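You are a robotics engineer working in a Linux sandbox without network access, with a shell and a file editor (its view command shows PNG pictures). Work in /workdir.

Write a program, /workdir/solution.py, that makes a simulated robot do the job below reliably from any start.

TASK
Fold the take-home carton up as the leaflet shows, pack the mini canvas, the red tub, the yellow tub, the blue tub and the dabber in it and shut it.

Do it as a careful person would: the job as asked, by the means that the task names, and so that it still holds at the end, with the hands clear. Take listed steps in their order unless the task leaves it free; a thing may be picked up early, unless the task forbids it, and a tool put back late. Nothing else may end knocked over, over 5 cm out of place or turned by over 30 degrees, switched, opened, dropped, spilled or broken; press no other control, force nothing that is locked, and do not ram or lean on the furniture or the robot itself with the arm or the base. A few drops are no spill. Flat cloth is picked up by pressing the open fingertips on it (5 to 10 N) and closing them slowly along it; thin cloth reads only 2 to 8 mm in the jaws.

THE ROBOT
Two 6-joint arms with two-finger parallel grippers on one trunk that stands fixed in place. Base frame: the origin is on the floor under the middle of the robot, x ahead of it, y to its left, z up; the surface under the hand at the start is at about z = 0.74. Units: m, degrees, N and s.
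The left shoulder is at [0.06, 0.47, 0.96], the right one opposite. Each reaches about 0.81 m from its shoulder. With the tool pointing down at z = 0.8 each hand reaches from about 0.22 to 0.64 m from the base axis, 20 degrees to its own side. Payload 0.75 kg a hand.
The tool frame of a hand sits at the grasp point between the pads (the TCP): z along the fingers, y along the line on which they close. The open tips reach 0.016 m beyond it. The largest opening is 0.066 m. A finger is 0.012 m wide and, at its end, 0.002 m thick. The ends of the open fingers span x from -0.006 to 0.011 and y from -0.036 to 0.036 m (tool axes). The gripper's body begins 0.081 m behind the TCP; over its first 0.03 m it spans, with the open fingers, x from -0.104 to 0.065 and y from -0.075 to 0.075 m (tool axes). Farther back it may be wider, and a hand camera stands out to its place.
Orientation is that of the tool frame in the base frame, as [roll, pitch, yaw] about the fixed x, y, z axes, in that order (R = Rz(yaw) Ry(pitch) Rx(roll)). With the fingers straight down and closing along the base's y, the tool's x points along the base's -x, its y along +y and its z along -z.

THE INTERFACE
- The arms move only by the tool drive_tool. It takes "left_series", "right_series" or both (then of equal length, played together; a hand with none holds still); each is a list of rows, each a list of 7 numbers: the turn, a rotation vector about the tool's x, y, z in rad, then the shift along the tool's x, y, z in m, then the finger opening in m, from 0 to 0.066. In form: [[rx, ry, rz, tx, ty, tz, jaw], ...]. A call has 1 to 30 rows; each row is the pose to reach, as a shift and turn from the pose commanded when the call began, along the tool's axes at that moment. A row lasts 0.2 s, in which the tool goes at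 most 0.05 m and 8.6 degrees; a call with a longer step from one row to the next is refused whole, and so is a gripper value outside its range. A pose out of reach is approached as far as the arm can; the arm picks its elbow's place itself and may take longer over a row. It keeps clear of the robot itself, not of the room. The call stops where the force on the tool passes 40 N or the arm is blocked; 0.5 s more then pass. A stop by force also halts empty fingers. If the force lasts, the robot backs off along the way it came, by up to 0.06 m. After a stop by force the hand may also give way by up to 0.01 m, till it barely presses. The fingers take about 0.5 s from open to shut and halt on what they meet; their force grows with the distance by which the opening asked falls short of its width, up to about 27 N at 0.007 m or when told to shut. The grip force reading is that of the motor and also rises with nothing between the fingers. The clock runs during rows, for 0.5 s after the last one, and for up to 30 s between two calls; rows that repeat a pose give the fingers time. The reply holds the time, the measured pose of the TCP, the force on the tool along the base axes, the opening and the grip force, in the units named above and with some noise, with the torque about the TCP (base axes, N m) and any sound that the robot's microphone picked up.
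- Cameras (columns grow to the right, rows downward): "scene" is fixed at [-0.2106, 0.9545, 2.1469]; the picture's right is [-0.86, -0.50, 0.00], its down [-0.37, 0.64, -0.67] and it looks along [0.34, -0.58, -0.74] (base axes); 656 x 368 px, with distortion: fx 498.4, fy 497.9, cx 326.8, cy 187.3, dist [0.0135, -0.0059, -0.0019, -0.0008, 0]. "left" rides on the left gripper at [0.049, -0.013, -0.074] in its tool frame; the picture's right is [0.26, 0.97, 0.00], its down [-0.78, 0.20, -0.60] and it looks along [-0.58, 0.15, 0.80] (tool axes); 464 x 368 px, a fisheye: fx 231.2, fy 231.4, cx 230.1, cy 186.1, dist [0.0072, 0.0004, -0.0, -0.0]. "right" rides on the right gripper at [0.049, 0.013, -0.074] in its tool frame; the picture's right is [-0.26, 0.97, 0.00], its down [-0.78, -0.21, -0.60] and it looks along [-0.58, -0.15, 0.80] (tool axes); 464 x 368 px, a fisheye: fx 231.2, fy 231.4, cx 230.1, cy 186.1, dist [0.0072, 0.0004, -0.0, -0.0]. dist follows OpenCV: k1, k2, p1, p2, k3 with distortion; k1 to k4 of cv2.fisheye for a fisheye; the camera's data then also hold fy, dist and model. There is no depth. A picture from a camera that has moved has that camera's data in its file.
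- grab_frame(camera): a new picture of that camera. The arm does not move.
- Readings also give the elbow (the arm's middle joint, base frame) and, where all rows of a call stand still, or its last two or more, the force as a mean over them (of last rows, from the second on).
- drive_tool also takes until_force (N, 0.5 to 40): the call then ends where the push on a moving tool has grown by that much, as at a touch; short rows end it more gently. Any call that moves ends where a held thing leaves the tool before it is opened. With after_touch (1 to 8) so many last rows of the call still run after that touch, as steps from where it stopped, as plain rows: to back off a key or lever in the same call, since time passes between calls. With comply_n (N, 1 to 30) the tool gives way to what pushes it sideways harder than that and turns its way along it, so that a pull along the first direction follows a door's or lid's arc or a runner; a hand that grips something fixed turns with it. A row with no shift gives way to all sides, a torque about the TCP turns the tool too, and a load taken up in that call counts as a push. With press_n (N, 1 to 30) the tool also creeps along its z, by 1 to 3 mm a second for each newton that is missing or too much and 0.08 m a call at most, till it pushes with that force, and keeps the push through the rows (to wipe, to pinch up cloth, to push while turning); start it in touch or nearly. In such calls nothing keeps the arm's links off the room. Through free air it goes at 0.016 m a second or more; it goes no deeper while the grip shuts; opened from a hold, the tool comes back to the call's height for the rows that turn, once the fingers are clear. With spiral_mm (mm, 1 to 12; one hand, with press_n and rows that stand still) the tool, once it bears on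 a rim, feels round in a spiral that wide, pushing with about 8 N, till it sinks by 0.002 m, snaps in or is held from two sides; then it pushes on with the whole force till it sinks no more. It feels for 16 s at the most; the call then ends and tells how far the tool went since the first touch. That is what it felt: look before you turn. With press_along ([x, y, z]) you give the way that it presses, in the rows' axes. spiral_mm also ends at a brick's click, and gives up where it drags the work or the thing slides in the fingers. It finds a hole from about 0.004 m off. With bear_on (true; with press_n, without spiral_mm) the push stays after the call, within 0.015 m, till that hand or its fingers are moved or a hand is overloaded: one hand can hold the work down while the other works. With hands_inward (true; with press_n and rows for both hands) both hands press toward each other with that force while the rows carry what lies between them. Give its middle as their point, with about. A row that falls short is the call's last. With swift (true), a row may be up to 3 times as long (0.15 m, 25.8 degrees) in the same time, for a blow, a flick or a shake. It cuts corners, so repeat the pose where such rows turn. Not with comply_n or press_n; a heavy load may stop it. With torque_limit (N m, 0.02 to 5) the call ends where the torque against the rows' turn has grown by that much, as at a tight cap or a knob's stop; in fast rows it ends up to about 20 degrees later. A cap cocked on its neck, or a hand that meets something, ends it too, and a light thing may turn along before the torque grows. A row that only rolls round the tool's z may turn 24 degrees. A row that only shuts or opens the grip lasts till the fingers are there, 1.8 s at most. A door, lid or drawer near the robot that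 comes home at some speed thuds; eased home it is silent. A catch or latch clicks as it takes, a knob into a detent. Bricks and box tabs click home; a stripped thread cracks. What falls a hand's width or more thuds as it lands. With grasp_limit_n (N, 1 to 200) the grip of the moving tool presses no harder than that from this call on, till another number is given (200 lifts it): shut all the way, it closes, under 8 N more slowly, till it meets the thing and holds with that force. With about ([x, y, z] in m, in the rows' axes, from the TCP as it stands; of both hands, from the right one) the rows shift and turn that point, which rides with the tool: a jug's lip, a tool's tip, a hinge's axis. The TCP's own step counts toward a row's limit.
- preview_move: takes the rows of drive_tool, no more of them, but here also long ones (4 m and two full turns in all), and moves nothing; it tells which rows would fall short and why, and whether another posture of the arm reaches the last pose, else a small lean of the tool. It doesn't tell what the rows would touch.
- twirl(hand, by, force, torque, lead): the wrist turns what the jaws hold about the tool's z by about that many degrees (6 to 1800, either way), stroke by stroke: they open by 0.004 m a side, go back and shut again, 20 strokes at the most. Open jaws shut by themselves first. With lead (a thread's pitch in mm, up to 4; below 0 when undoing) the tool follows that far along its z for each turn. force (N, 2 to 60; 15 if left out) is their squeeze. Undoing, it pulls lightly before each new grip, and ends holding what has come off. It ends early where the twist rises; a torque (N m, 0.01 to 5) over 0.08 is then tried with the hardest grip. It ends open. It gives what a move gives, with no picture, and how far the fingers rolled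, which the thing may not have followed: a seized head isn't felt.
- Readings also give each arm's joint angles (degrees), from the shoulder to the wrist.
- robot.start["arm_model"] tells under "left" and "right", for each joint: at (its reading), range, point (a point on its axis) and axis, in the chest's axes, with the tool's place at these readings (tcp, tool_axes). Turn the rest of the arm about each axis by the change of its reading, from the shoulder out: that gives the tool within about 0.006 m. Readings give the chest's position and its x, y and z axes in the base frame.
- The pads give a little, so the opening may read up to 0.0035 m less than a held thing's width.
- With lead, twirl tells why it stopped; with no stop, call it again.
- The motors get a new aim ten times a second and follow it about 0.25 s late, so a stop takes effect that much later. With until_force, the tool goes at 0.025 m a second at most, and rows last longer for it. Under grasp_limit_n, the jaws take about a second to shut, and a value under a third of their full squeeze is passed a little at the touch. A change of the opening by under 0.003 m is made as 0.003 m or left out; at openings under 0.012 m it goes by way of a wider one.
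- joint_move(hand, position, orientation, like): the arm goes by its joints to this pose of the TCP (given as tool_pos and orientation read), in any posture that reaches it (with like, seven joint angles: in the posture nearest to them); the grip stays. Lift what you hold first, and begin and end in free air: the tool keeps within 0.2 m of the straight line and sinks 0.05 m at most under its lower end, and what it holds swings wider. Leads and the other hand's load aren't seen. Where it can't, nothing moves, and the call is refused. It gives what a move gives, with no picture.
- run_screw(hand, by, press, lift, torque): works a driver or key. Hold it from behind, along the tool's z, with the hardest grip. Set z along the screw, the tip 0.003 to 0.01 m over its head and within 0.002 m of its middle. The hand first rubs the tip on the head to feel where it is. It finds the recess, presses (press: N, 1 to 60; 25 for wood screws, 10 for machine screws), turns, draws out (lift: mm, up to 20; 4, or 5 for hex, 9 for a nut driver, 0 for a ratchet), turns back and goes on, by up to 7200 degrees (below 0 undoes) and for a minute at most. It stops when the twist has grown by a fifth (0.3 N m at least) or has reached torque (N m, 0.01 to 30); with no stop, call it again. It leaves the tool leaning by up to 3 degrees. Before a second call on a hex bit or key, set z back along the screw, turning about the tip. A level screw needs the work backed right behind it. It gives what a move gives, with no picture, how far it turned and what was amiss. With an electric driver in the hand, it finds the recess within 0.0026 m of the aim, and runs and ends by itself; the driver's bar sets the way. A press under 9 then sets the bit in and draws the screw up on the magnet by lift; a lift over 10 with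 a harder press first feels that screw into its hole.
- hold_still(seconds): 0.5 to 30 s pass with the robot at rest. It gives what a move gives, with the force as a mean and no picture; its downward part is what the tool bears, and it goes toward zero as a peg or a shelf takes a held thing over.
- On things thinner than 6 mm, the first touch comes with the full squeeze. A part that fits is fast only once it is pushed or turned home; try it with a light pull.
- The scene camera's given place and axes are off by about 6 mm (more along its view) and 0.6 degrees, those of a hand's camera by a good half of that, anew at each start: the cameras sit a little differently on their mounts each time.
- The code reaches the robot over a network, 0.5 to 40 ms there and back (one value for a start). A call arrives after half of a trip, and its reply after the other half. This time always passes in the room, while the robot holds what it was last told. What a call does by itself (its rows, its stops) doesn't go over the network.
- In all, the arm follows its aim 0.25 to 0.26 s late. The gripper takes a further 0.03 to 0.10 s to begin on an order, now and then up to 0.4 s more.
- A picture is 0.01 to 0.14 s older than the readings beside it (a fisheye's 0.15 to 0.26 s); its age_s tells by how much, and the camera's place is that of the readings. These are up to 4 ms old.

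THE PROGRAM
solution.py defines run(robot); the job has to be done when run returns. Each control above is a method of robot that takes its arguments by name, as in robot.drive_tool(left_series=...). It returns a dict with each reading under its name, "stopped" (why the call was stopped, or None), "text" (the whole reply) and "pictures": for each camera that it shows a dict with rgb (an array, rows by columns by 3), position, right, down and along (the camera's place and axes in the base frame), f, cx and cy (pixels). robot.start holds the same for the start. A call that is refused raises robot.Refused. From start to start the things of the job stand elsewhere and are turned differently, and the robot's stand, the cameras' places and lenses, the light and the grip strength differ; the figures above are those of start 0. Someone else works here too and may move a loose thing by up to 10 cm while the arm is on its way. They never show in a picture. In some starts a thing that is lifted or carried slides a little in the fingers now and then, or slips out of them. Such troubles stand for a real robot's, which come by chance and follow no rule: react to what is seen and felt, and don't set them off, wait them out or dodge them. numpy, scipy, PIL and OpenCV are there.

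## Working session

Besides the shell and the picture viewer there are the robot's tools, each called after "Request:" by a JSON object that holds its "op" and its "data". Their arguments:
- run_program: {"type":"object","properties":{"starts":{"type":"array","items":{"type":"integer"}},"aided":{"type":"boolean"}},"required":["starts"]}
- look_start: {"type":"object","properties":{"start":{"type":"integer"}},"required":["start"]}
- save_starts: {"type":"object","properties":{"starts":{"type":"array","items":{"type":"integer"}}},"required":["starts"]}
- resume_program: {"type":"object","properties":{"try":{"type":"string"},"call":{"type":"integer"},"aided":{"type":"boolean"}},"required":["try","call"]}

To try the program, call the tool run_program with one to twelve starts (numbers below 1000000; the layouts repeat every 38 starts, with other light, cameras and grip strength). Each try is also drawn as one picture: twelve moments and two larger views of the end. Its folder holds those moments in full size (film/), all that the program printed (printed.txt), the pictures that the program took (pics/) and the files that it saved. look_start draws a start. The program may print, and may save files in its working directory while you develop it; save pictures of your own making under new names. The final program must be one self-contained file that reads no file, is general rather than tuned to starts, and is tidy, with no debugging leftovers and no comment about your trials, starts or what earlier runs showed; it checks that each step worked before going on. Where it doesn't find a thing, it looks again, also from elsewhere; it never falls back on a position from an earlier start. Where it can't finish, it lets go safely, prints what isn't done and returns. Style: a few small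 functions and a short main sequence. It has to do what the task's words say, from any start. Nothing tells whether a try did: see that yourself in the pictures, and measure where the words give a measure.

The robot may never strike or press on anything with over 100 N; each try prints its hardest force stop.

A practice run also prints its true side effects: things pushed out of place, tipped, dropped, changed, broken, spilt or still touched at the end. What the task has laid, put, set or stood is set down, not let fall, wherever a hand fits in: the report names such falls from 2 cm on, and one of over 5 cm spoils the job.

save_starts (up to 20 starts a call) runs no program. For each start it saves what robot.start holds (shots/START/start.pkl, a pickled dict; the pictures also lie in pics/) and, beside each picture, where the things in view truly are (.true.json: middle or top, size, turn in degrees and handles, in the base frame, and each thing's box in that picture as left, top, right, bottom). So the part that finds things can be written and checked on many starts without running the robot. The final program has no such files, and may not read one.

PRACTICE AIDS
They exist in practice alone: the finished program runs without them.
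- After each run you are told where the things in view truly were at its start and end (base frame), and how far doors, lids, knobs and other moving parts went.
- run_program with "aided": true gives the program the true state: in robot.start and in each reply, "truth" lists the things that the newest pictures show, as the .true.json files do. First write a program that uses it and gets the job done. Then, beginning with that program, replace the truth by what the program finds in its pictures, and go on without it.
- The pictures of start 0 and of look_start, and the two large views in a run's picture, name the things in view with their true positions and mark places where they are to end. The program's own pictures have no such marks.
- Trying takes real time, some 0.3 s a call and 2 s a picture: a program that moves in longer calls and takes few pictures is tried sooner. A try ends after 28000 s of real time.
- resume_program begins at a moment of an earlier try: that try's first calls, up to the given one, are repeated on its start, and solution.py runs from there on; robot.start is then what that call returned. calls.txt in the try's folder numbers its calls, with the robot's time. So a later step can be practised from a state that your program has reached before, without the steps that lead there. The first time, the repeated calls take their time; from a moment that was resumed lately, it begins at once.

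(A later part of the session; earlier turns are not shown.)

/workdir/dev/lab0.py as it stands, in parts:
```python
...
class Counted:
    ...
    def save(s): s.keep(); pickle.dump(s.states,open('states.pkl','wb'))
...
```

```bash
cd /workdir && cat src/10_pack.py && tail -40 runs/056_start89/log.txt | cut -c1-220
```

```text
# ---------------------------------------------------------------- Packing

# Each thing's place in the carton (x, y, turn), and its width between the jaws, which close along its y.
PLACES = {'mini canvas': (-35, -39, 0, 50), 'red tub': (1, 19, 90, 36), 'yellow tub': (-42, 57, 90, 36),
          'blue tub': (43, 57, 90, 36), 'dabber': (48, -28, 90, 17)}
STATIONS = [(0.32, 0.40, 0.98), (0.28, 0.2, 1.02), (0.42, 0.32, 0.97), (0.36, 0.12, 1.04)]
CONVINCING = 0.28
Load = collections.namedtuple('Load', 'name lean taken_at')


def views_from(rig, station):
    x, y, z = station
    rig.travel({hand: pose(downward(Y), [x, 0, z] + y * OUTWARD[hand]) for hand in HANDS})
    return rig.views(HANDS)


def in_carton(rig, T):
    return abs(apply(inv(rig.belief.carton()), T[:3, 3])[:2]).max() < 0.078


def packed(rig, name):
    return name in rig.things and in_carton(rig, rig.things[name])


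def sighted(rig, name, view, near, reach, size):
    """How well a thing shows near a place, and its pose on whatever it lies on."""
    view.eye = rig.belief.eye(view)
    score, T = find([view], SHAPES[name], near, reach, [0] if 'tub' in name else range(0, 360, 6), size)
    on_board = rig.off_boards(np.array([[*T[:2, 3], 0]])) < 5
    T[2, 3] = TABLE_Z + (CARD if in_carton(rig, T) else 0.006 * on_board)
    print(f' sighted {name} {score:.2f}', T[:3, 3].round(4), round(yaw_of(T)), rig.really(name, view)) #dev
    return score, T


def search(rig, name):
    """Looks for all missing things, from one station after another and more and more widely, till this one is found."""
    yield GOOD
    for station in STATIONS * 2:
        views = views_from(rig, station)
        rig.adopt(views, [rig.belief])
        areas = [(view, [0.48, 0, 0.746] + side * OUTWARD[view.hand]) for view in views for side in (0.41, 0.1)[:1 + (station[1] < 0.35)]]
        for thing in [thing for thing in PLACES if thing not in rig.things]:
            score, T = max((sighted(rig, thing, view, near, 0.26, 0.0025) for view, near in areas), key=lambda found: found[0])
            if score > CONVINCING:
                rig.things[thing] = T
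        if name in rig.things:
            return
    raise GaveUp(f'the {name} is nowhere to be seen')


def follow(rig, name, hand, reach, size):
    """Looks for a thing where it was last seen, and forgets that place if it has gone."""
    score, T = sighted(rig, name, rig.views([hand])[0], rig.things.pop(name)[:3, 3], reach, size)
    if score > CONVINCING:
        rig.things[name] = T
    return name in rig.things


def grasp_at(rig, hand, name, T, lean, turns=(0, 180), clear_of=()):
    """The best of the tool's poses round a thing that lies at T, after its score."""
    R, panels, options = rot(Y, lean) @ downward(Y), rig.belief.frames(), []
    for turn in turns:
        G = T @ pose(rot(Z, turn), STILL) @ pose(R, (0.0145 if 'tub' in name else 0.0115) * Z - R @ [0.003, 0, 0.007])
        apart = min((1000 * norm((fingertips(G, OPEN) - thing[:3, 3])[:, :2]).min() - 28 for thing in clear_of), default=99)
        score = min(ease(hand, [(G,), (raised(G, 65),)]), rig.room(hand, G, panels) / 2, apart / 2)
        options.append((score - abs(solve(hand, G)[5] - rig.arm[hand].q[5]) / 60, G))
    return max(options, key=lambda option: option[0])


def taking(rig, hand, name, lean):
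    others = [T for thing, T in rig.things.items() if thing != name]
    return grasp_at(rig, hand, name, rig.things[name], lean, range(0, 360, 20 if 'tub' in name else 180), others)


def nook(rig, name):
    """A thing's place in the carton, moved off the things that have come to lie near it, and further once it has been blocked."""
    def extent(thing, T): return apply(T, np.vstack([part for _, part in SHAPES[thing]])) @ ways.T

    (x, y, turn, _), ways = PLACES[name], np.array([[cosd(a), sind(a), 0] for a in range(0, 360, 15)])
    T = pose(rot(Z, turn), [x / 1000, y / 1000, CARD])
    for thing in [thing for thing in PLACES if thing != name and packed(rig, thing)]:
        apart = extent(name, T).min(0) - extent(thing, inv(rig.belief.carton()) @ rig.things[thing]).max(0)
        T = shifted(T, ways[apart.argmax()] * np.clip(0.6 * (0.018 + 0.014 * rig.tried['blocked'] - apart.max()), 0, 0.016))
    return rig.belief.carton() @ pose(T[:3, :3], np.clip(T[:3, 3], [-0.046, -0.039, 0], [0.05, 0.063, CARD]))


def putting(rig, hand, name, lean):
    return grasp_at(rig, hand, name, nook(rig, name), lean)


def check_grip(arm):
    if not 0.011 < arm.gap < PLACES[arm.load.name][3] / 1000 + 0.005:
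        arm.load = None
        raise Upset('nothing is in the jaws')


def pick(rig, name):
    """Homes in on a thing by the hand's camera and lifts it, leaning as the hand will have to in the carton."""
    options = [(putting(rig, hand, name, lean)[0] - abs(lean) / 10, hand, lean) for hand in HANDS for lean in (0, -15, 15, -27, 27)]
    score, hand, lean = max((min(score, taking(rig, hand, name, lean)[0] + 4), hand, lean) for score, hand, lean in options)
    yield score
    arm, jaw = rig.arm[hand], min(OPEN, PLACES[name][3] / 1000 + 0.024)
    print(f' pick {name} {hand} lean {lean} take {taking(rig, hand, name, lean)[0]:.1f} put {putting(rig, hand, name, lean)[0]:.1f}') #dev
    for height, reach, size, leeway in ((120, 0.13, 0.002, 0.04), (45, 0.04, 0.001, 0.02)):
        was = rig.things[name]
        rig.travel({hand: rig.above(taking(rig, hand, name, lean)[1], height)})
        if not follow(rig, name, hand, reach, size) or norm((rig.things[name] - was)[:3, 3]) > leeway:
            return
    G = raised(taking(rig, hand, name, lean)[1], -1.5 * min(3, rig.tried['missed']))
    rig.enter({hand: (raised(G, 24), jaw, STILL)})
    rig.drive({hand: [(G, jaw, STILL)]}, 0.012)
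    rig.state('low', hand) #dev
    if arm.force[2] > 6:  # fingertips that bear on the board would drag it along as they shut
        G = raised(G, 3)
        rig.drive({hand: [(G, jaw, STILL)]})
    rig.tried['missed'] += 1
    del rig.things[name]
    arm.load = Load(name, lean, G)
    rig.drive({hand: [(G, 0, STILL)] * 2}, grasp_limit_n=14)
    rig.state('grip', hand) #dev
    check_grip(arm)
    rig.drive({hand: [(raised(G, mm), 0, STILL) for mm in (8, 50)]})
    check_grip(arm)


def set_down(rig, hand, G):
    """Lowers what a hand holds till it stands, lets go of it and lifts the hand."""
    arm = rig.arm[hand]
    rig.enter({hand: (raised(G, 26), 0, STILL)})
    rig.drive({hand: [(raised(G, 4), 0, STILL), (raised(G, -1), 0, -1.5 * Z)]}, 0.012)
    rig.state('down', hand) #dev
    check_grip(arm)
    if (rig.tool(hand) - G)[2, 3] > 0.0085 and in_carton(rig, G) and rig.tried['blocked'] < 2:
        rig.tried['blocked'] += 1
        raise Upset(f'the {arm.load.name} has landed on something')
    jaw, arm.load = arm.gap + 0.012, None
    rig.drive({hand: [(raised(G, -1), jaw, -1.5 * Z)] * 2})
    rig.drive({hand: [(raised(G, 10), jaw, STILL), (raised(G, 55), jaw, STILL), (raised(G, 75), OPEN, STILL)]})


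def place(rig, hand):
    arm = rig.arm[hand]
    name, lean, _ = arm.load
    yield GOOD
    rig.travel({hand: rig.above(putting(rig, hand, name, lean)[1], 65)})
    check_grip(arm)
    rig.check(other(hand), hand)
    G = putting(rig, hand, name, lean)[1]
    set_down(rig, hand, G)
    rig.things[name] = on_table(*apply(G, TIP)[:2], 0)
    follow(rig, name, hand, 0.04, 0.0015)


def pack(rig, name):
    """The next action toward having a thing in the carton."""
    for hand, arm in rig.arm.items():
        if arm.load:
            return place(rig, hand)
    return pick(rig, name) if name in rig.things else search(rig, name)


 sighted yellow tub -0.04 [ 0.415 -0.45   0.746] 0 true [0.346, 0.388, 0.756] -130.0
 sighted blue tub 0.43 [0.3525 0.3175 0.746 ] 0 true [0.359, 0.317, 0.756] -90.0
 sighted blue tub -0.05 [ 0.275  -0.3675  0.74  ] 0 true [0.359, 0.317, 0.756] -90.0
 sighted dabber 0.13 [0.2675 0.2275 0.74  ] 126 true [0.362, -0.386, 0.754] -27.0
 sighted dabber 0.51 [ 0.3525 -0.3775  0.746 ] -30 true [0.362, -0.386, 0.754] -27.0
 see 662 lr 0.87 0.81x132 0.87x268 top+8 inner-8 flap+5 mm+11
 sighted mini canvas -0.03 [0.335 0.32  0.746] -48 true [0.462, -0.443, 0.754] -117.0
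 sighted mini canvas -0.03 [0.3575 0.295  0.746 ] -48 true [0.462, -0.443, 0.754] -117.0
 sighted mini canvas -0.05 [ 0.7125 -0.335   0.74  ] 36 true [0.462, -0.443, 0.754] -117.0
 sighted mini canvas -0.05 [ 0.4425 -0.2475  0.74  ] 42 true [0.462, -0.443, 0.754] -117.0
 see 665 lr 0.75 0.00x3 0.75x71 top+8 inner-8 flap+5 mm+11
 sighted mini canvas 0.01 [0.3475 0.3925 0.746 ] -84 true [0.462, -0.443, 0.754] -117.0
 sighted mini canvas -0.01 [0.34   0.3475 0.746 ] -102 true [0.462, -0.443, 0.754] -117.0
 sighted mini canvas 0.14 [ 0.455  -0.4375  0.746 ] -114 true [0.462, -0.443, 0.754] -117.0
 sighted mini canvas -0.05 [ 0.4375 -0.2775  0.74  ] 18 true [0.462, -0.443, 0.754] -117.0
 see 668 lr 0.88 0.91x253 0.88x446 top+8 inner-8 flap+4 mm+11
 sighted mini canvas -0.02 [0.3425 0.3475 0.746 ] -108 true [0.462, -0.443, 0.754] -117.0
 sighted mini canvas -0.02 [0.3425 0.3475 0.746 ] -108 true [0.462, -0.443, 0.754] -117.0
 sighted mini canvas 0.17 [ 0.4525 -0.435   0.746 ] -114 true [0.462, -0.443, 0.754] -117.0
 sighted mini canvas -0.05 [ 0.3375 -0.085   0.74  ] -144 true [0.462, -0.443, 0.754] -117.0
 see 671 lr 0.68 0.00x0 0.68x45 top+8 inner-8 flap+4 mm+11
 sighted mini canvas -0.01 [0.3225 0.3975 0.746 ] 42 true [0.462, -0.443, 0.754] -117.0
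 sighted mini canvas 0.14 [ 0.4325 -0.425   0.746 ] 60 true [0.462, -0.443, 0.754] -117.0
 see 674 lr 0.87 0.82x140 0.87x273 top+8 inner-8 flap+4 mm+11
 sighted mini canvas -0.03 [0.335 0.315 0.746] -48 true [0.462, -0.443, 0.754] -117.0
 sighted mini canvas -0.03 [0.3275 0.3225 0.746 ] -48 true [0.462, -0.443, 0.754] -117.0
 sighted mini canvas -0.05 [ 0.715 -0.355  0.74 ] 30 true [0.462, -0.443, 0.754] -117.0
 sighted mini canvas -0.05 [ 0.65 -0.25  0.74] -60 true [0.462, -0.443, 0.754] -117.0
 see 677 lr 0.75 0.04x0 0.75x76 top+8 inner-8 flap+4 mm+11
 sighted mini canvas 0.01 [0.355  0.3925 0.746 ] -132 true [0.462, -0.443, 0.754] -117.0
 sighted mini canvas -0.02 [0.34  0.345 0.746] -102 true [0.462, -0.443, 0.754] -117.0
 sighted mini canvas 0.15 [ 0.455  -0.4375  0.746 ] -114 true [0.462, -0.443, 0.754] -117.0
 sighted mini canvas -0.05 [ 0.425 -0.255  0.74 ] 18 true [0.462, -0.443, 0.754] -117.0
 see 680 lr 0.89 0.92x250 0.89x445 top+8 inner-8 flap+4 mm+11
 sighted mini canvas -0.03 [0.3425 0.345  0.746 ] -108 true [0.462, -0.443, 0.754] -117.0
 sighted mini canvas -0.03 [0.3425 0.345  0.746 ] -108 true [0.462, -0.443, 0.754] -117.0
 sighted mini canvas 0.13 [ 0.4325 -0.4275  0.746 ] 66 true [0.462, -0.443, 0.754] -117.0
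 sighted mini canvas -0.05 [ 0.2325 -0.315   0.74  ] 42 true [0.462, -0.443, 0.754] -117.0
GAVEUP the mini canvas is nowhere to be seen
== mark 680 end
```

```bash
cd /workdir && cat src/06_find.py src/07_rig.py
```

```text
# ---------------------------------------------------------------- Finding things by their colours

# By how much redder (a), yellower (b) and brighter (v) than the table they are, in logarithms.
COLOURS = dict(table=lambda a, b, v: (abs(a) < .035) & (abs(b) < .08) & (v < .3),
               card=lambda a, b, v: ((a > .04) | (v > .3)) & (a < .18) & (abs(b) < .16),
               board=lambda a, b, v: (a > .2) & (a < .55) & (b > .08) & (b < .65),
               wood=lambda a, b, v: (a > .2) & (a < .55) & (b > .15) & (b < .65) & (v > -.36),
               dark=lambda a, b, v: (a < .2) & (abs(b) < .25) & (v < -.45),
               red=lambda a, b, v: a > .62,
               yellow=lambda a, b, v: (a > 0) & (a < .5) & (b > .7),
               blue=lambda a, b, v: (a < .12) & (b < -.33),
               sky=lambda a, b, v: (a < .06) & (b < -.09) & (b > -.42) & (v > -.2),
               grass=lambda a, b, v: (a < .17) & (b > .35))


def prism(outline, low, high): return np.array([(x, y, z) for x, y in outline for z in (low, high)]) / 1000
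def block(x0, x1, y0, y1, low, high): return prism(itertools.product((x0, x1), (y0, y1)), low, high)
def carton_shape(angles): return [('card', apply(F, prism(PANELS[name][3] * 1000, 0, CARD * 1000))) for name, F in fold(angles).items()]


TUB = prism([(18 * cosd(a), 18 * sind(a)) for a in range(0, 360, 30)], 0, 20)
BOARD = block(-120, 120, -45, 45, 0, 6)
BOARD_HULL = hull(BOARD[::2, :2])
SHAPES = {'mini canvas': [('sky', block(-35, 35, 4, 25, 16, 16)), ('grass', block(-35, 35, -25, 2, 16, 16))],
          'red tub': [('red', TUB)], 'yellow tub': [('yellow', TUB)], 'blue tub': [('blue', TUB)],
          'dabber': [('wood', block(-45, 24, -7.5, 7.5, 8.5, 8.5)), ('dark', block(26, 45, -8, 8, 8.5, 8.5))]}


def table_tint(views):
    """The table's colour in one camera: the greener of the plain greys ahead."""
    ahead, found = np.array([*itertools.product(np.arange(0.36, 0.75, 0.006), np.arange(-0.6, 0.6, 0.006), [TABLE_Z])]), []
    for view in views:
        uv = view.camera.project(ahead, view.eye)
        u, v = uv[norm(uv - view.camera.centre) < 175].astype(int).T
        colour = cv2.blur(view.log, (3, 3))[v, u]
        colour = colour[(colour.min(1) > 4.2) & (np.ptp(colour, axis=1) < 0.4)]
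        green = colour[:, 1] - colour[:, 0]
        found.append(colour[green.argsort()[int(0.6 * len(green)):]])
    colour = np.vstack(found)
    return np.median(colour - colour.mean(1, keepdims=True), 0)


def evidence(view, colour):
    """For each pixel 1 where it has this colour, -1 where it has another and 0 where that can't be told."""
    c = cv2.GaussianBlur(view.log, (0, 0), 0.8) - view.camera.tint
    a, b, v = c[..., 0] - c[..., 1], c[..., 1] - c[..., 2], c.mean(2)
    table = COLOURS['table'](a, b, 0) & (view.blind == 0) & (view.rgb.max(2) < 240)
    v = v - np.median(v[table] if table.sum() > 2000 else v[view.blind == 0] - 0.3)
    unknown = (view.fingers > 0) | COLOURS['dark'](a, b, v + 0.25) & (colour != 'dark')
    return np.where(unknown, 0, 2. * COLOURS[colour](a, b, v) - 1).astype(np.float32)


def plan_view(view, colour, centre, cells, size):
    """The evidence for a colour as it falls on the level plane through centre; rows run along x."""
    k = np.arange(-cells, cells + 1) * size
    uv = view.camera.project(centre + np.stack(np.broadcast_arrays(k[:, None], k, 0.), -1), view.eye).astype(np.float32)
    return cv2.remap(evidence(view, colour), uv[..., 0], uv[..., 1], cv2.INTER_LINEAR)


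def find(views, shape, near, reach, yaws, size):
    """Where on the level of near a shape's coloured parts match these views best: a score of up to 1, and the pose."""
    points, colours = np.vstack([part for _, part in shape]), {colour for colour, _ in shape}
    centre, cells = near + Z * np.median(points[:, 2]), int(reach / size)
    half = int((norm(points[:, :2]).max() + 0.6 * np.ptp(points[:, 2])) / size) + 8
    plans, best = [{colour: plan_view(view, colour, centre, cells + half, size) for colour in colours} for view in views], (-np.inf, None)
    for yaw in yaws:
        sums = dict.fromkeys(colours, 0)
        for view, plan in zip(views, plans):
            eye, masks = view.eye[:3, 3], {colour: np.zeros((2 * half + 1,) * 2, np.float32) for colour in colours}
            for colour, part in shape:
                rays = part @ rot(Z, yaw).T + near - eye
                cast = (eye - centre + rays * (centre[2] - eye[2]) / np.minimum(rays[:, 2:], -0.02)) / size + half
                cv2.fillConvexPoly(masks[colour], cv2.convexHull((cast[:, 1::-1] * 16).astype(np.int32)), 1, shift=4)
            whole = np.max([*masks.values()], 0)
            around = cv2.dilate(whole, np.ones((11, 11))) - whole
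            for colour, mask in masks.items():
                sums[colour] += np.array([cv2.matchTemplate(seen, area / (area.sum() + 1e-3), cv2.TM_CCORR)
                                          for area in (mask, around) for seen in (np.maximum(plan[colour], 0), abs(plan[colour]))])
        each = [hit / (seen + 0.15) - (spilt + 0.05) / (seen_around + 0.1) for hit, seen, spilt, seen_around in sums.values()]
        score = (np.mean(each, 0) + np.min(each, 0)) / 2
        if score.max() > best[0]:
            i, j = np.unravel_index(score.argmax(), score.shape)
            best = score.max(), pose(rot(Z, yaw), near + size * np.array([i - cells, j - cells, 0]))
    return best


def table_edge(views):
    """How far ahead the table begins."""
    rows = sum(plan_view(view, 'table', np.array([0.3, 0, TABLE_Z]), 125, 0.004) for view in views).sum(1)
    return 0.3 + (np.convolve(rows, [1] * 6 + [-1] * 6, 'same')[90:150].argmax() - 35.5) * 0.004


# ---------------------------------------------------------------- Moving the soft arms
# A row is a true pose of the tool, a finger opening and the force with which the hand is to push there.

STIFFNESS = np.radians([58, 175, 150, 60, 37, 10])
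FRICTION = np.array([0.2, 0.85, 0.5, 0.6, 0.35, 0.75])
SAG = np.array([0, -0.25, 0.1, 0, 0, 0])
STAND = np.array([0.177, 0.836])  # x and z of the front top edge of the robot's own stand
PARK = {hand: pose(downward(Y), [0.33, 0, 0.93] + 0.33 * OUTWARD[hand]) for hand in HANDS}


class Arm:
    """One arm's readings and commands."""

    def __init__(self, hand, reply):
        self.hand, self.jaw, self.load = hand, OPEN, None
        self.take(reply)
        self.restart()

    def take(self, reply):
        turn, place, joints, force, self.gap, self.grip = (
            reply[f'{self.hand}_{key}'] for key in ('orientation', 'tool_pos', 'joint angles', 'wrist_force', 'finger_gap', 'grasp_force'))
        self.read = pose(Rotation.from_euler('xyz', turn, degrees=True).as_matrix(), place)
        self.q, self.force = np.delete(joints, 2) * SENSE[self.hand], np.array(force)

    def restart(self):
        self.command, self.goal, self.aimed, self.push = self.read, self.read, self.q, STILL
        self.slack, self.trim = np.zeros(6), np.zeros(6)

    def opening(self):
        return self.jaw if self.load else OPEN

    def catch_up(self, share=1., most=2):
        """Adds to the next commands what the arm has fallen short by."""
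        J = jacobian(self.hand, self.q)[:, :6] * np.repeat([0.1, 1], 3)[:, None]
        miss = np.r_[0.1 * turn_between(self.read, self.goal), (self.goal - self.read)[:3, 3]]
        short = np.degrees(np.linalg.solve(J.T @ J + 1e-4 * np.eye(6), J.T @ miss))
        self.trim, self.aimed = self.trim + np.clip(share * short, -most, most), self.aimed - short

    def order(self, T, push):
        """The pose to command so that the arm comes to T, in spite of its friction, while it pushes with this force."""
        q = np.clip(self.aimed + (solve(self.hand, T) - self.aimed + 180) % 360 - 180, *JOINT_RANGE)
        self.slack = np.clip(self.slack + (q - self.aimed) / 0.3, -1, 1)
        self.aimed, self.goal, self.push = q, T, push
        give = self.slack * FRICTION + SAG + self.trim + push @ jacobian(self.hand, q)[3:, :6] / STIFFNESS
        return chain(self.hand, np.clip(q + give, *JOINT_RANGE))[0]


def way_points(starts, goals):
    """Even steps from one set of poses to another, turning as the joints would."""
    ends = {hand: (starts[hand], T, solve(hand, starts[hand]), solve(hand, T)) for hand, T in goals.items()}
    size = max(max(abs(q1 - q0).max() / 18, norm((B - A)[:3, 3]) / 0.07, norm(turn_between(A, B)) / 0.3) for A, B, q0, q1 in ends.values())
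    return [{hand: pose(chain(hand, q0 + (q1 - q0) * t)[0][:3, :3], (A + (B - A) * t)[:3, 3]) for hand, (A, B, q0, q1) in ends.items()}
            for t in np.linspace(0, 1, int(size + 1.95))[1:]]


def self_room(centres, radii, beside):
    """The least distance in mm from some spheres to the robot's stand and to the spheres of the other arm."""
    gaps = [(norm(centres[:, None] - others) - sizes).min(1) - 0.015 for others, sizes in beside]
    return 1000 * (np.min([norm(np.clip(centres[:, [0, 2]] - STAND, 0, None)), *gaps], 0) - radii).min()


class Rig:
    """The robot, and what is known of the things in front of it."""

    def __init__(self, robot):
        self.robot, self.belief = robot, Belief()
        self.arm = {hand: Arm(hand, robot.start) for hand in HANDS}
        self.camera = {hand: Camera(robot.start['pictures'][hand], arm.read, arm.gap) for hand, arm in self.arm.items()}
        self.near_edge, self.far_edge, self.boards, self.things = 0., 0.615, [], {}
        self.clicks, self.locked, self.outcomes = 0, {}, []
        self.doing, self.tried, self.bars = None, collections.Counter(), {}

    def tool(self, hand): return self.belief.true_tool(hand, self.arm[hand].read, self.arm[hand].q)
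    def wanted(self, hand): return self.belief.true_tool(hand, self.arm[hand].goal, self.arm[hand].aimed)
    def as_read(self, hand, T): return self.belief.true_tool(hand, T, solve(hand, T), -1)
    def angle(self, *names): return sum(self.belief.angles()[name] for name in names)
    def wait(self, seconds): self.take(self.robot.hold_still(seconds=seconds))

    def take(self, reply):
        """Notes a reply. The tabs' clicks tell that the tray is locked; an arm's errors drift as it moves and as its load changes."""
        self.clicks += sum(line.count('click') for line in reply['text'].split('\n') if 'heard' in line)
        if self.clicks >= len(SLOTS):
            self.locked = TRAY
        for hand, arm in self.arm.items():
            q, force = arm.q, arm.force
            arm.take(reply)
            moved = abs(arm.q - q)
            unrest = min(moved.max() / 3, 1) + norm(arm.force - force) / 15 * (moved.max() > 0.15)
            drift = np.radians(0.006 * moved + unrest * np.array([0.05, 0.05, 0.07, 0.2, 0.2, 0.2]))
            self.belief.loosen(Belief.ARM[hand], [*drift, *[min(moved.max(), 30) * 2e-5] * 3])

    def views(self, hands):
        time.sleep(0.25)
        return [View(self.robot.grab_frame(camera=hand)['pictures'][hand]['rgb'], self.camera[hand], self.arm[hand]) for hand in hands]

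    def adopt(self, views, beliefs):
        """Takes over the one of these beliefs that fits the views best, if it fits at all."""
        best = max((belief.seeing(views) for belief in beliefs), key=lambda belief: belief.score)
        self.told(views, beliefs, best) #dev
        if best.share > 0.5:
            self.belief = best
        for view in views:
            view.eye = self.belief.eye(view)
        return self.belief is best

    def check(self, *hands, guesses=({},), shift=0.002):
        """Looks at the carton, which may have been pushed by about shift, and will only go on if it is recognised."""
        views = self.views(hands)
        for doubt in (shift, 0.01 + shift):
            self.adopt(views, [self.belief.jostled(doubt).guessing(guess) for guess in guesses])
            if self.belief.views is views and self.belief.share > 0.65:
                break
        if self.belief.views is not views:
            raise Upset('the carton does not look as expected')

    def room(self, hand, T, panels=(), beside=()):
        """The least distance in mm from an arm to the table, the leaflet, these panels, the boards, the robot's stand and the other arm."""
        centres, radii = balls(hand, T)
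        x, y, z = centres.T
        gaps = [z - TABLE_Z, np.maximum(self.far_edge + 0.36 * (z - TABLE_Z) - x, abs(y) - 0.22)]
        for frame, bounds in zip(panels, HULLS):
            p = apply(inv(frame), centres)
            gaps.append(np.hypot(np.clip(beyond(bounds, p), 0, None), p[:, 2]))
        return min(1000 * (np.min(gaps, 0) - radii).min(), self.off_boards(centres, radii), self_room(centres, radii, beside))

    def off_boards(self, points, radii=0.):
        """The least distance in mm from these points or spheres to the boards and what lies on them."""
        gaps = [np.maximum(beyond(BOARD_HULL, apply(inv(board), points)), points[:, 2] - TABLE_Z - 0.026) - radii for board in self.boards]
        return 1000 * np.min(gaps, initial=1)

    def send(self, rows, **options):
        """Plays rows of commanded pose and opening, split so that no step and no call is too long."""
        even, limit = {hand: [] for hand in rows}, 3 if options.get('swift') else 1
        for step in zip(*(zip([(self.arm[hand].command,)] + series, series) for hand, series in rows.items())):
            count = int(max(max(norm((b[0] - a[0])[:3, 3]) / 0.049, norm(turn_between(a[0], b[0])) / 0.148) for a, b in step) / limit) + 1
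            for hand, (a, b) in zip(rows, step):
                even[hand] += [(between(a[0], b[0], (i + 1) / count), b[1]) for i in range(count)]
        while even[hand]:
            done = self.play({hand: series[:30] for hand, series in even.items()}, options)
            rest = {hand: series[done:] for hand, series in even.items()}
            if done < min(30, len(even[hand])):
                return self.send(rest, **options)
            even = rest

    def play(self, rows, options):
        """Makes one call and returns how many rows it took. Card that slips from the fingers ends a call, but is no upset."""
        call = {}
        for hand, series in rows.items():
            arm = self.arm[hand]
            local = [(inv(arm.command) @ T, float(np.clip(jaw, 0, OPEN))) for T, jaw in series]
            call[hand + '_series'] = [[*Rotation.from_matrix(T[:3, :3]).as_rotvec().tolist(), *T[:3, 3].tolist(), jaw] for T, jaw in local]
        try:
            reply = self.robot.drive_tool(**call, **options)
        except self.robot.Refused as refusal:
            raise Upset(refusal) from None
        self.take(reply)
        slipped = re.search(r'row (\d+).*left the tool', reply['stopped'] or '')
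        for hand, series in rows.items():
            arm = self.arm[hand]
            arm.command, arm.jaw = arm.read if slipped else series[-1][0], series[-1][1]
        if slipped and not any(arm.load for arm in self.arm.values()):
            return int(slipped[1]) - 1
        if reply['stopped'] or 'out of reach' in reply['text']:
            for hand in rows:
                self.arm[hand].restart()
            raise Upset(reply['stopped'] or 'a pose was out of reach')
        return len(series)

    def drive(self, plans, step=0.03, turn=7., jaws_first=False, **options):
        """Takes each hand through its rows, all together and in even steps. In a row without a pose the hand stays."""
        rows, knots = {hand: [] for hand in plans}, []
        jaws_first = jaws_first and any(abs(plan[0][1] - self.arm[hand].jaw) > 0.008 for hand, plan in plans.items())
        for hand, plan in plans.items():
            arm = self.arm[hand]
            rows[hand] += [(arm.command, plan[0][1])] * bool(jaws_first)
            line = [(arm.goal, plan[0][1] if jaws_first else arm.jaw, arm.push)]
            line += [(arm.goal if T is None else self.as_read(hand, T), jaw, push) for T, jaw, push in plan]
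            knots.append(zip(line, line[1:]))
        for ends in zip(*knots):
            count = int(max(max(norm((b[0] - a[0])[:3, 3]) / step, np.degrees(norm(turn_between(a[0], b[0]))) / turn) for a, b in ends)) + 1
            for (hand, (a, b)), t in itertools.product(zip(plans, ends), np.arange(1, count + 1) / count):
                rows[hand].append((self.arm[hand].order(between(a[0], b[0], t), a[2] + (b[2] - a[2]) * t), a[1] + (b[1] - a[1]) * t))
        self.send(rows, **options)

    def enter(self, rows, within=0.002):
        """Brings hands exactly to these rows, which lie in free air."""
        grip = {} if any(self.arm[hand].load for hand in rows) else dict(grasp_limit_n=200)
        self.drive({hand: [row] for hand, row in rows.items()}, jaws_first=True, **grip)
        off = [hand for hand, row in rows.items() if norm(apply(row[0], TIP) - apply(self.tool(hand), TIP)) > within
               or norm(turn_between(self.tool(hand), row[0])) > 15 * within]
        for hand in off:
            self.arm[hand].catch_up()
        if off:
            self.drive({hand: [rows[hand]] for hand in off})

    def above(self, T, height):
        """A pose raised by at least height in mm, and so far that open fingers clear the card even if the arm sags."""
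        card = self.belief.points()
        lacking = [card[norm(card[:, :2] - tip[:2]) < 0.04, 2].max(initial=0) + 0.03 - tip[2] for tip in fingertips(T, OPEN)]
        return raised(T, max(height, 1000 * max(lacking)))

    def travel(self, goals):
        """Up, across and down through free air, as high and as wide of the other hand as it takes. A hand without a goal parks."""
        goals, starts = {**PARK, **goals}, {hand: self.wanted(hand) for hand in HANDS}
        card, panels = self.belief.points(), self.belief.frames()

        def aloft(hand, T, higher, wider):
            line = np.linspace(apply(starts[hand], TIP), apply(goals[hand], TIP), 12)
            ceiling = card[norm(card[:, None, :2] - line[:, :2]).min(1) < 0.07, 2].max(initial=0.795) + 0.035 + higher
            return shifted(T, Z * max(0, ceiling - apply(T, TIP)[2]) + wider * OUTWARD[hand])

        routes = []
        for detour in ((0, 0), (0, 0.04), (0.04, 0), (0.04, 0.04), (0.04, 0.09), (0.09, 0.09)):
            up, over = ({hand: aloft(hand, T, *detour) for hand, T in poses.items()} for poses in (starts, goals))
            across = way_points(up, over)
            play = min((self.room(hand, at[hand], panels, [balls(other(hand), at[other(hand)])]) for at in across[:-1] for hand in HANDS), default=99)
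            routes.append((play, way_points(starts, up) + across + way_points(over, goals) if len(across) > 1 else way_points(starts, goals)))
            if play > 8:
                break
        route = max(routes, key=lambda option: option[0])[1] or [goals]
        for arm in self.arm.values():
            arm.trim = np.zeros(6)
        self.drive({hand: [(at[hand], arm.opening(), STILL) for at in route] for hand, arm in self.arm.items()}, 0.1, 22, swift=True)

    def withdraw(self, hands=HANDS):
        """Lifts hands straight off the work and opens them."""
        plans = {}
        for hand in hands:
            arm, T = self.arm[hand], self.wanted(hand)
            clear = self.above(T, 0)
            top = raised(clear, max(0, 1000 * (TABLE_Z + 0.1 - apply(clear, TIP)[2])))
            if (top - T)[2, 3] > 0.004 or arm.jaw < arm.opening():
                arm.trim = np.zeros(6)
                plans[hand] = [(between(T, clear, 0.15), arm.jaw, STILL), (clear, arm.jaw, STILL), (top, arm.opening(), STILL)]
        if plans:
            self.drive(plans, 0.045)

    def retreat(self):
        """Lets go of the card and lifts one hand after the other after an upset, and brings the commands back in step with the arms."""
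        for aside in (0, 0.04, 0.04, 0.04):
            try:
                for hand in sorted(HANDS, key=lambda hand: -apply(self.tool(hand), TIP)[2]):
                    arm, T = self.arm[hand], self.tool(hand)
                    jaw = arm.jaw if arm.load or arm.gap < 0.0015 else max(arm.jaw, arm.gap + 0.016)
                    top = shifted(raised(T, max(15, 1000 * (0.87 - T[2, 3]))), aside * (X * (T[0, 3] < 0.34) + 0.4 * OUTWARD[hand]))
                    arm.trim = np.zeros(6)
                    self.drive({hand: [(at, jaw, STILL) for at in (T, T, raised(T, 15), top)]})
                for hand, arm in self.arm.items():
                    q = np.clip(solve(hand, arm.read), *JOINT_RANGE)
                    T = chain(hand, q)[0]
                    turn, like = Rotation.from_matrix(T[:3, :3]).as_euler('xyz', degrees=True), np.insert(q * SENSE[hand], 2, 0)
                    self.take(self.robot.joint_move(hand=hand, position=T[:3, 3].tolist(), orientation=turn.tolist(), like=like.tolist()))
                    arm.restart()
                    arm.command = T
                return
            except (Upset, self.robot.Refused):
                continue
```

```bash
cd /workdir && ls runs/056_start89/pics | tail -40 | tr '\n' ' '; cat scratch/looks.py; grep -n "sighted\|^ see 6[56]" runs/056_start89/log.txt | head -30 | cut -c1-160
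```

```text
696_left.json 696_left.png 707_left.json 707_left.png 708_right.json 708_right.png 710_left.json 710_left.png 711_right.json 711_right.png 713_left.json 713_left.png 714_right.json 714_right.png 716_left.json 716_left.png 717_right.json 717_right.png 719_left.json 719_left.png 720_right.json 720_right.png 722_left.json 722_left.png 723_right.json 723_right.png 725_left.json 725_left.png 726_right.json 726_right.png 728_left.json 728_left.png 729_right.json 729_right.png 731_left.json 731_left.png 732_right.json 732_right.png 734_scene.json 734_scene.png exec(open('/workdir/scratch/nw.py').read())
run=sys.argv[1]; ns=[int(a) for a in sys.argv[2:]]; ims=[]
for e in rd(run):
    if e['n'] in ns:
        vs=[mkview(p) for p in e['pics']]
        best=max((revive(Belief,b).seeing(vs) for b in e['beliefs']),key=lambda b:b.score)
        for v in vs:
            B=best.fitted(v); ims.append(overlay(v,B,f"{e['n']} {v.hand} {B.share:.2f}"))
sheet(ims,3)
33: see 66 lr 0.88 0.93x252 0.88x410 
386: see 656 lr 0.83 0.80x167 0.83x352 top+9 inner-8 flap+5 mm+11
391: see 659 lr 0.67 0.00x0 0.67x42 top+8 inner-8 flap+5 mm+11
392: sighted mini canvas -0.01 [0.35   0.3975 0.746 ] -54 true [0.462, -0.443, 0.754] -117.0
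393: sighted mini canvas 0.14 [ 0.4275 -0.425   0.746 ] 60 true [0.462, -0.443, 0.754] -117.0
394: sighted red tub 0.46 [0.33  0.46  0.746] 0 true [0.333, 0.459, 0.756] -170.0
395: sighted red tub -0.05 [ 0.275  -0.3675  0.74  ] 0 true [0.333, 0.459, 0.756] -170.0
396: sighted yellow tub 0.33 [0.345 0.39  0.746] 0 true [0.346, 0.388, 0.756] -130.0
397: sighted yellow tub -0.04 [ 0.415 -0.45   0.746] 0 true [0.346, 0.388, 0.756] -130.0
398: sighted blue tub 0.43 [0.3525 0.3175 0.746 ] 0 true [0.359, 0.317, 0.756] -90.0
399: sighted blue tub -0.05 [ 0.275  -0.3675  0.74  ] 0 true [0.359, 0.317, 0.756] -90.0
400: sighted dabber 0.13 [0.2675 0.2275 0.74  ] 126 true [0.362, -0.386, 0.754] -27.0
401: sighted dabber 0.51 [ 0.3525 -0.3775  0.746 ] -30 true [0.362, -0.386, 0.754] -27.0
402: see 662 lr 0.87 0.81x132 0.87x268 top+8 inner-8 flap+5 mm+11
403: sighted mini canvas -0.03 [0.335 0.32  0.746] -48 true [0.462, -0.443, 0.754] -117.0
404: sighted mini canvas -0.03 [0.3575 0.295  0.746 ] -48 true [0.462, -0.443, 0.754] -117.0
405: sighted mini canvas -0.05 [ 0.7125 -0.335   0.74  ] 36 true [0.462, -0.443, 0.754] -117.0
406: sighted mini canvas -0.05 [ 0.4425 -0.2475  0.74  ] 42 true [0.462, -0.443, 0.754] -117.0
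407: see 665 lr 0.75 0.00x3 0.75x71 top+8 inner-8 flap+5 mm+11
408: sighted mini canvas 0.01 [0.3475 0.3925 0.746 ] -84 true [0.462, -0.443, 0.754] -117.0
409: sighted mini canvas -0.01 [0.34   0.3475 0.746 ] -102 true [0.462, -0.443, 0.754] -117.0
410: sighted mini canvas 0.14 [ 0.455  -0.4375  0.746 ] -114 true [0.462, -0.443, 0.754] -117.0
411: sighted mini canvas -0.05 [ 0.4375 -0.2775  0.74  ] 18 true [0.462, -0.443, 0.754] -117.0
412: see 668 lr 0.88 0.91x253 0.88x446 top+8 inner-8 flap+4 mm+11
413: sighted mini canvas -0.02 [0.3425 0.3475 0.746 ] -108 true [0.462, -0.443, 0.754] -117.0
414: sighted mini canvas -0.02 [0.3425 0.3475 0.746 ] -108 true [0.462, -0.443, 0.754] -117.0
415: sighted mini canvas 0.17 [ 0.4525 -0.435   0.746 ] -114 true [0.462, -0.443, 0.754] -117.0
416: sighted mini canvas -0.05 [ 0.3375 -0.085   0.74  ] -144 true [0.462, -0.443, 0.754] -117.0
418: sighted mini canvas -0.01 [0.3225 0.3975 0.746 ] 42 true [0.462, -0.443, 0.754] -117.0
419: sighted mini canvas 0.14 [ 0.4325 -0.425   0.746 ] 60 true [0.462, -0.443, 0.754] -117.0
```

```bash
cd /workdir && grep -n -A200 "^DONE 2" runs/056_start81/log.txt | cut -c1-200 | head -230
```

```text
575:DONE 2 1222
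576-== mark 1033 mini canvas
577-ACT mini canvas search 4
578- see 1036 lr 0.75 0.44x6 0.75x42 top+10 inner-8 flap+4 mm+18
579- sighted mini canvas 0.02 [0.37   0.4225 0.746 ] 156 true [0.429, -0.382, 0.754] 2.0
580- sighted mini canvas 0.57 [ 0.4325 -0.37    0.746 ] 0 true [0.429, -0.382, 0.754] 2.0
581- sighted red tub 0.52 [0.39  0.5   0.746] 0 true [0.386, 0.483, 0.756] 180.0
582- sighted red tub -0.04 [ 0.4275 -0.3825  0.746 ] 0 true [0.386, 0.483, 0.756] 180.0
583- sighted yellow tub 0.45 [0.39  0.425 0.746] 0 true [0.385, 0.411, 0.756] -141.0
584- sighted yellow tub -0.01 [ 0.45   -0.3925  0.746 ] 0 true [0.385, 0.411, 0.756] -141.0
585- sighted blue tub 0.47 [0.3875 0.35   0.746 ] 0 true [0.384, 0.339, 0.756] -101.0
586- sighted blue tub -0.05 [ 0.225 -0.52   0.74 ] 0 true [0.384, 0.339, 0.756] -101.0
587- sighted dabber 0.13 [0.7175 0.6075 0.74  ] 84 true [0.428, -0.497, 0.754] 92.0
588- sighted dabber 0.65 [ 0.4325 -0.4825  0.746 ] 90 true [0.428, -0.497, 0.754] 92.0
589-  -> 1036 t=1225 [ 0.398 -0.069] -12 top=91(80) inner=91(99)
590-== mark 1036 mini canvas
591-ACT mini canvas pick 14.2
592- pick mini canvas right lean 0 take 15.0 put 14.2
593- sighted mini canvas 0.61 [ 0.4345 -0.372   0.746 ] 6 true [0.429, -0.382, 0.754] 2.0
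594- sighted mini canvas 0.66 [ 0.4355 -0.375   0.746 ] 0 true [0.429, -0.382, 0.754] 2.0
595- #1043 low | r [102 -288  9] e[1 3 1] F[-1 -0 2] gap 66.0/0 | | [0.393, -0.086, 0.741] -13.0 0
596- #1044 grip | r [102 -288  9] e[1 3 0] F[-1 -1 3] gap 49.6/12 | | [0.393, -0.086, 0.741] -13.0 0
597-  -> 1045 t=1237 [ 0.398 -0.069] -12 top=91(80) inner=91(99)
598-== mark 1045 mini canvas
599-ACT mini canvas place 4
600- see 1048 lr 0.69 0.53x6 0.69x165 top+11 inner-8 mm+16
601- #1051 down | r [-32 -39  6] e[4 -0 2] F[-0 0 7] gap 49.6/11 | back=34 | [0.393, -0.086, 0.741] -13.0 0
602- sighted mini canvas 0.69 [ 0.359  -0.1001  0.7428] -12 true [0.354, -0.109, 0.751] -11.0
603-  -> 1054 t=1246 [ 0.398 -0.071] -12 top=91(80) inner=91(99)
604-== mark 1054 red tub
605-ACT red tub pick 6.9
606- pick red tub left lean -27 take 13.4 put 9.6
607- sighted red tub 0.56 [0.39  0.494 0.746] 0 true [0.386, 0.483, 0.756] 180.0
608- sighted red tub 0.41 [0.392 0.496 0.746] 0 true [0.386, 0.483, 0.756] 180.0
609- #1061 low | l [-117 558  15] e[4 2 3] F[-3 -1 6] gap 59.9/0 | | [0.393, -0.086, 0.741] -13.0 0
610- #1062 grip | l [-117 560  14] e[5 3 3] F[-5 -0 6] gap 31.8/12 | | [0.393, -0.086, 0.741] -13.0 0
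611-  -> 1063 t=1256 [ 0.398 -0.071] -12 top=91(80) inner=91(99)
612-== mark 1063 red tub
613-ACT red tub place 4
614- see 1066 rl 0.87 0.72x41 0.87x141 top+11 inner-8 mm+12
615- #1069 down | l [-0 18 7] e[-2 -3 -1] F[-2 2 3] gap 31.8/12 | | [0.393, -0.086, 0.741] -13.0 0
616- sighted red tub 0.51 [ 0.4034 -0.0425  0.7428] 0 true [0.398, -0.05, 0.753] 16.0
617-  -> 1072 t=1266 [ 0.398 -0.075] -12 top=91(80) inner=91(99)
618-== mark 1072 yellow tub
619-ACT yellow tub pick 11.1
620- pick yellow tub left lean 0 take 14.9 put 11.1
621- sighted yellow tub 0.53 [0.382 0.415 0.746] 0 true [0.387, 0.41, 0.756] -141.0
622- sighted yellow tub 0.53 [0.384 0.417 0.746] 0 true [0.387, 0.41, 0.756] -141.0
623- #1079 low | l [-109 479  12] e[5 -1 2] F[2 -1 4] gap 59.8/0 | | [0.393, -0.086, 0.741] -13.0 0
624- #1080 grip | l [-110 479  11] e[4 -1 0] F[1 -1 3] gap 34.8/13 | | [0.393, -0.086, 0.741] -13.0 0
625-  -> 1081 t=1277 [ 0.398 -0.075] -12 top=91(80) inner=91(99)
626-== mark 1081 yellow tub
627-ACT yellow tub place 4
628- see 1084 rl 0.82 0.73x41 0.82x207 top+11 mm+11
629- #1087 down | l [-47 62  6] e[-2 2 -1] F[-2 3 6] gap 34.8/13 | | [0.393, -0.086, 0.741] -13.0 0
630- sighted yellow tub 0.49 [ 0.3609 -0.0022  0.7428] 0 true [0.357, -0.01, 0.753] 179.0
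631-  -> 1090 t=1286 [ 0.398 -0.076] -12 top=91(80)
632-== mark 1090 blue tub
633- here 0.7; (0,0,0) 1.8 (-1,0,0) 5.2
634-MOVE carry [ 0.38  -0.085] 0
635- stances sideL l along 45 lean 8 tilt 0 side -1 score 14.4;
636- see 1092 l 0.72 0.72x199 top+11 inner-7 mm+11
637- see 1100 lr 0.81 0.79x219 0.81x263 top+9 inner-9 mm+9
638-  -> 1100 t=1298 [ 0.384 -0.081] 0 top=89(80) inner=90(99)
639-== mark 1100 blue tub
640-ACT blue tub pick 4.9
641- pick blue tub left lean -15 take 13.8 put 6.4
642- sighted blue tub 0.57 [0.3815 0.342  0.746 ] 0 true [0.385, 0.338, 0.756] -101.0
643- sighted blue tub 0.58 [0.3825 0.341  0.746 ] 0 true [0.385, 0.338, 0.756] -101.0
644- #1107 low | l [4 419 13] e[4 -1 2] F[-1 1 2] gap 60.0/0 | lid=-1 | [0.38, -0.089, 0.741] -1.0 0
645- #1108 grip | l [5 419 13] e[5 -2 2] F[-2 -0 3] gap 34.8/13 | | [0.38, -0.089, 0.741] -1.0 0
646-  -> 1109 t=1309 [ 0.384 -0.081] 0 top=89(80) inner=90(99)
647-== mark 1109 yellow tub
648-ACT yellow tub place 4
649- see 1112 rl 0.85 0.85x45 0.85x207 top+9 mm+9
650- #1115 down | l [50 61 6] e[-1 -1 -1] F[1 -1 2] gap 34.8/13 | bearR=87 | [0.38, -0.089, 0.741] -1.0 0
651- sighted blue tub 0.50 [ 0.4349 -0.0115  0.7428] 0 true [0.432, -0.021, 0.753] -109.0
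652-  -> 1118 t=1318 [ 0.384 -0.081] 0 top=89(80) bearR=95(87)
653-== mark 1118 yellow tub
654-ACT yellow tub pick 14.0
655- pick yellow tub right lean 0 take 13.8 put 14.0
656- sighted yellow tub 0.45 [ 0.3369 -0.0182  0.7428] 0 true [0.334, -0.022, 0.753] -170.0
657- sighted yellow tub 0.53 [ 0.3379 -0.0172  0.7428] 0 true [0.334, -0.022, 0.753] -170.0
658- #1125 low | r [-46 67  7] e[1 3 0] F[1 2 2] gap 59.6/0 | sideL=91 | [0.379, -0.089, 0.741] -1.0 0
659- #1126 grip | r [-46 65  4] e[1 1 -2] F[0 -0 5] gap 38.8/12 | bearL=99 | [0.378, -0.089, 0.741] -1.0 0
660-  -> 1127 t=1333 [ 0.384 -0.081] 0 top=89(80) bearL=97(114) bearR=95(87)
661-== mark 1127 yellow tub
662-ACT yellow tub place 4
663- see 1130 lr 0.34 0.00x0 0.34x97 top+9 inner-9 bearL-14 bearR+8 mm+82 yaw+63
664- see 1130 lr 0.37 0.00x0 0.37x106 top+9 inner-9 bearL-14 bearR+8 mm+82 yaw+63
665-UPSET 1130 the carton does not look as expected
666- see 1137 lr 0.29 0.29x82 0.00x0 top+10 inner-9 bearL-14 bearR+8 mm+297 yaw-69
667- see 1140 lr 0.05 0.00x0 0.05x42 top+10 inner-9 bearL-13 bearR+8 mm+168 yaw-52
668-   !! 1141 heard: thud
669- see 1143 lr 0.85 0.91x134 0.85x344 top+9 back-4 flap+6 bearL+11 bearR+6 mm+19
670-  -> 1143 t=1346 [ 0.337 -0.205] 14 top=90(80) back=30(34) flap=77(70) bearL=97(86) bearR=92(86)
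671-== mark 1143 mini canvas
672-ACT mini canvas place 4
673- see 1146 lr 0.77 0.00x0 0.77x126 top+9 inner-9 bearL+11 bearR+6 mm+10
674- #1149 down | r [-41 60  7] e[1 2 -0] F[-0 0 2] gap 34.6/12 | sideL=89 bearL=86 | [0.32, -0.197, 0.742] 12.0 0
675- sighted yellow tub 0.53 [ 0.2737 -0.1498  0.7428] 0 true [0.264, -0.143, 0.753] 158.0
676-  -> 1152 t=1354 [ 0.329 -0.201] 14 top=89(80) bearL=97(86) bearR=92(86)
677-== mark 1152 mini canvas
678-ACT mini canvas pick 11.6
679- pick mini canvas right lean 15 take 8.2 put 13.1
680- sighted mini canvas -0.03 [ 0.323  -0.1421  0.7428] -144 true [0.28, -0.226, 0.751] 18.0
681-  -> 1154 t=1356 [ 0.329 -0.201] 14 bearL=97(86) bearR=92(86)
682-== mark 1154 mini canvas
683-ACT mini canvas search 4
684- see 1157 lr 0.80 0.00x0 0.80x77 top+9 inner-9 mm+10
685- sighted mini canvas -0.05 [0.36  0.37  0.746] 30 true [0.28, -0.226, 0.751] 18.0
686- sighted mini canvas -0.03 [ 0.36   -0.15    0.7428] 42 true [0.28, -0.226, 0.751] 18.0
687- see 1160 lr 0.83 0.76x62 0.83x219 top+9 inner-10 flap+4 bearL+11 mm+8
688- sighted mini canvas -0.05 [0.5675 0.3075 0.74  ] 30 true [0.28, -0.226, 0.751] 18.0
689- sighted mini canvas -0.03 [ 0.355 -0.11   0.74 ] 144 true [0.28, -0.226, 0.751] 18.0
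690- sighted mini canvas -0.05 [ 0.3075 -0.1675  0.7428] -54 true [0.28, -0.226, 0.751] 18.0
691- sighted mini canvas -0.04 [ 0.4  -0.13  0.74] 12 true [0.28, -0.226, 0.751] 18.0
692- see 1163 lr 0.89 0.00x0 0.89x88 top+9 inner-10 mm+7
693- sighted mini canvas -0.05 [0.34   0.5175 0.74  ] 30 true [0.28, -0.226, 0.751] 18.0
694- sighted mini canvas -0.05 [0.4225 0.3075 0.746 ] 24 true [0.28, -0.226, 0.751] 18.0
695- sighted mini canvas -0.04 [ 0.3875 -0.15    0.7428] 90 true [0.28, -0.226, 0.751] 18.0
696- sighted mini canvas -0.04 [ 0.3875 -0.15    0.7428] 90 true [0.28, -0.226, 0.751] 18.0
697- see 1166 lr 0.93 0.90x112 0.93x320 top+9 flap+4 bearL+11 bearR+6 mm+8
698- sighted mini canvas -0.05 [0.335  0.1775 0.74  ] 30 true [0.28, -0.226, 0.751] 18.0
699- sighted mini canvas -0.02 [ 0.38   -0.11    0.7428] -168 true [0.28, -0.226, 0.751] 18.0
700- sighted mini canvas -0.03 [ 0.365  -0.155   0.7428] 48 true [0.28, -0.226, 0.751] 18.0
701- sighted mini canvas -0.03 [ 0.3625 -0.115   0.7428] -138 true [0.28, -0.226, 0.751] 18.0
702- see 1169 lr 0.83 0.00x0 0.83x72 top+9 inner-10 mm+8
703- sighted mini canvas -0.05 [0.2525 0.4725 0.74  ] 30 true [0.28, -0.226, 0.751] 18.0
704- sighted mini canvas -0.03 [ 0.3575 -0.15    0.7428] 42 true [0.28, -0.226, 0.751] 18.0
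705- see 1172 lr 0.78 0.77x66 0.78x219 top+9 inner-10 flap+4 bearL+11 mm+8
706- sighted mini canvas -0.05 [0.68 0.16 0.74] 138 true [0.28, -0.226, 0.751] 18.0
707- sighted mini canvas -0.03 [ 0.355 -0.11   0.74 ] 144 true [0.28, -0.226, 0.751] 18.0
708- sighted mini canvas -0.04 [ 0.3425 -0.15    0.7428] 18 true [0.28, -0.226, 0.751] 18.0
709- sighted mini canvas -0.04 [ 0.4    -0.1275  0.74  ] 18 true [0.28, -0.226, 0.751] 18.0
710- see 1175 lr 0.86 0.00x0 0.86x88 top+9 inner-10 mm+7
711- sighted mini canvas -0.05 [0.7275 0.2825 0.74  ] 132 true [0.28, -0.226, 0.751] 18.0
712- sighted mini canvas -0.05 [0.435 0.275 0.74 ] 30 true [0.28, -0.226, 0.751] 18.0
713- sighted mini canvas -0.04 [ 0.3875 -0.15    0.7428] 90 true [0.28, -0.226, 0.751] 18.0
714- sighted mini canvas -0.04 [ 0.3875 -0.15    0.7428] 90 true [0.28, -0.226, 0.751] 18.0
715- see 1178 lr 0.92 0.91x108 0.92x321 top+9 flap+4 bearL+11 bearR+6 mm+7
716- sighted mini canvas -0.05 [0.3625 0.1575 0.74  ] 42 true [0.28, -0.226, 0.751] 18.0
717- sighted mini canvas -0.02 [ 0.385  -0.13    0.7428] 48 true [0.28, -0.226, 0.751] 18.0
718- sighted mini canvas -0.04 [ 0.355  -0.1525  0.7428] -72 true [0.28, -0.226, 0.751] 18.0
719- sighted mini canvas -0.03 [ 0.375  -0.12    0.7428] 108 true [0.28, -0.226, 0.751] 18.0
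720-GAVEUP the mini canvas is nowhere to be seen
721-== mark 1178 end
```

```bash
cd /workdir && cat scratch/nw.py; python3 - <<'E'
from PIL import Image
a=[Image.open(f'runs/056_start89/pics/{n}_right.png') for n in (711,717,720)]
W=sum(i.width for i in a); im=Image.new('RGB',(W,a[0].height))
x=0
for i in a: im.paste(i,(x,0)); x+=i.width
im.save('scratch/a.png')
E
```

```text
import sys,pickle,os,glob,types,time
os.environ['OMP_NUM_THREADS']=os.environ['OPENBLAS_NUM_THREADS']='1'
for f in sorted(glob.glob('/workdir/src/[01]*.py')): exec(compile(open(f).read(),f,'exec'))
cv2.setNumThreads(1); np.set_printoptions(suppress=True,linewidth=200)
def revive(cls,d): o=cls.__new__(cls); o.__dict__.update(d); return o
def mkview(p):
    rgb=p['rgb'] if 'rgb' in p else cv2.imdecode(p['jpg'],1)
    return View(rgb,revive(Camera,p['camera']),types.SimpleNamespace(hand=p['cam'],read=p['read'],q=p['q'],gap=p['gap']))
def rd(run):
    f=open(sorted(glob.glob(f'/workdir/runs/{run}*'))[0]+'/log.pkl','rb'); out=[]
    while True:
        try: out.append(pickle.load(f))
        except EOFError: return out
def overlay(v,B,tag='',sc=1.):
    im=v.rgb[:,:,::-1].copy(); im[v.blind>0,0]=110; im=cv2.resize(im,None,fx=sc,fy=sc,interpolation=cv2.INTER_CUBIC)
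    if B is not None and hasattr(B,'debug'):
        uv,n,kind,hidden,total,r=B.debug
        for p,k,h,t in zip(uv,kind,hidden,total):
            c=(120,60,60) if h else ((0,200,0) if k<2 else (200,200,0)) if t>.15 else (0,0,255) if k<2 else (0,140,255)
            cv2.circle(im,tuple(((p+.5)*sc).astype(int).tolist()),1,c,-1)
    im=cv2.rotate(im,cv2.ROTATE_180); cv2.putText(im,tag,(4,14),0,.5,(0,255,255),1); return im
def sheet(ims,cols):
    while len(ims)%cols: ims.append(ims[0]*0)
    cv2.imwrite('/workdir/scratch/a.png',np.vstack([np.hstack(ims[i:i+cols]) for i in range(0,len(ims),cols)]))
```

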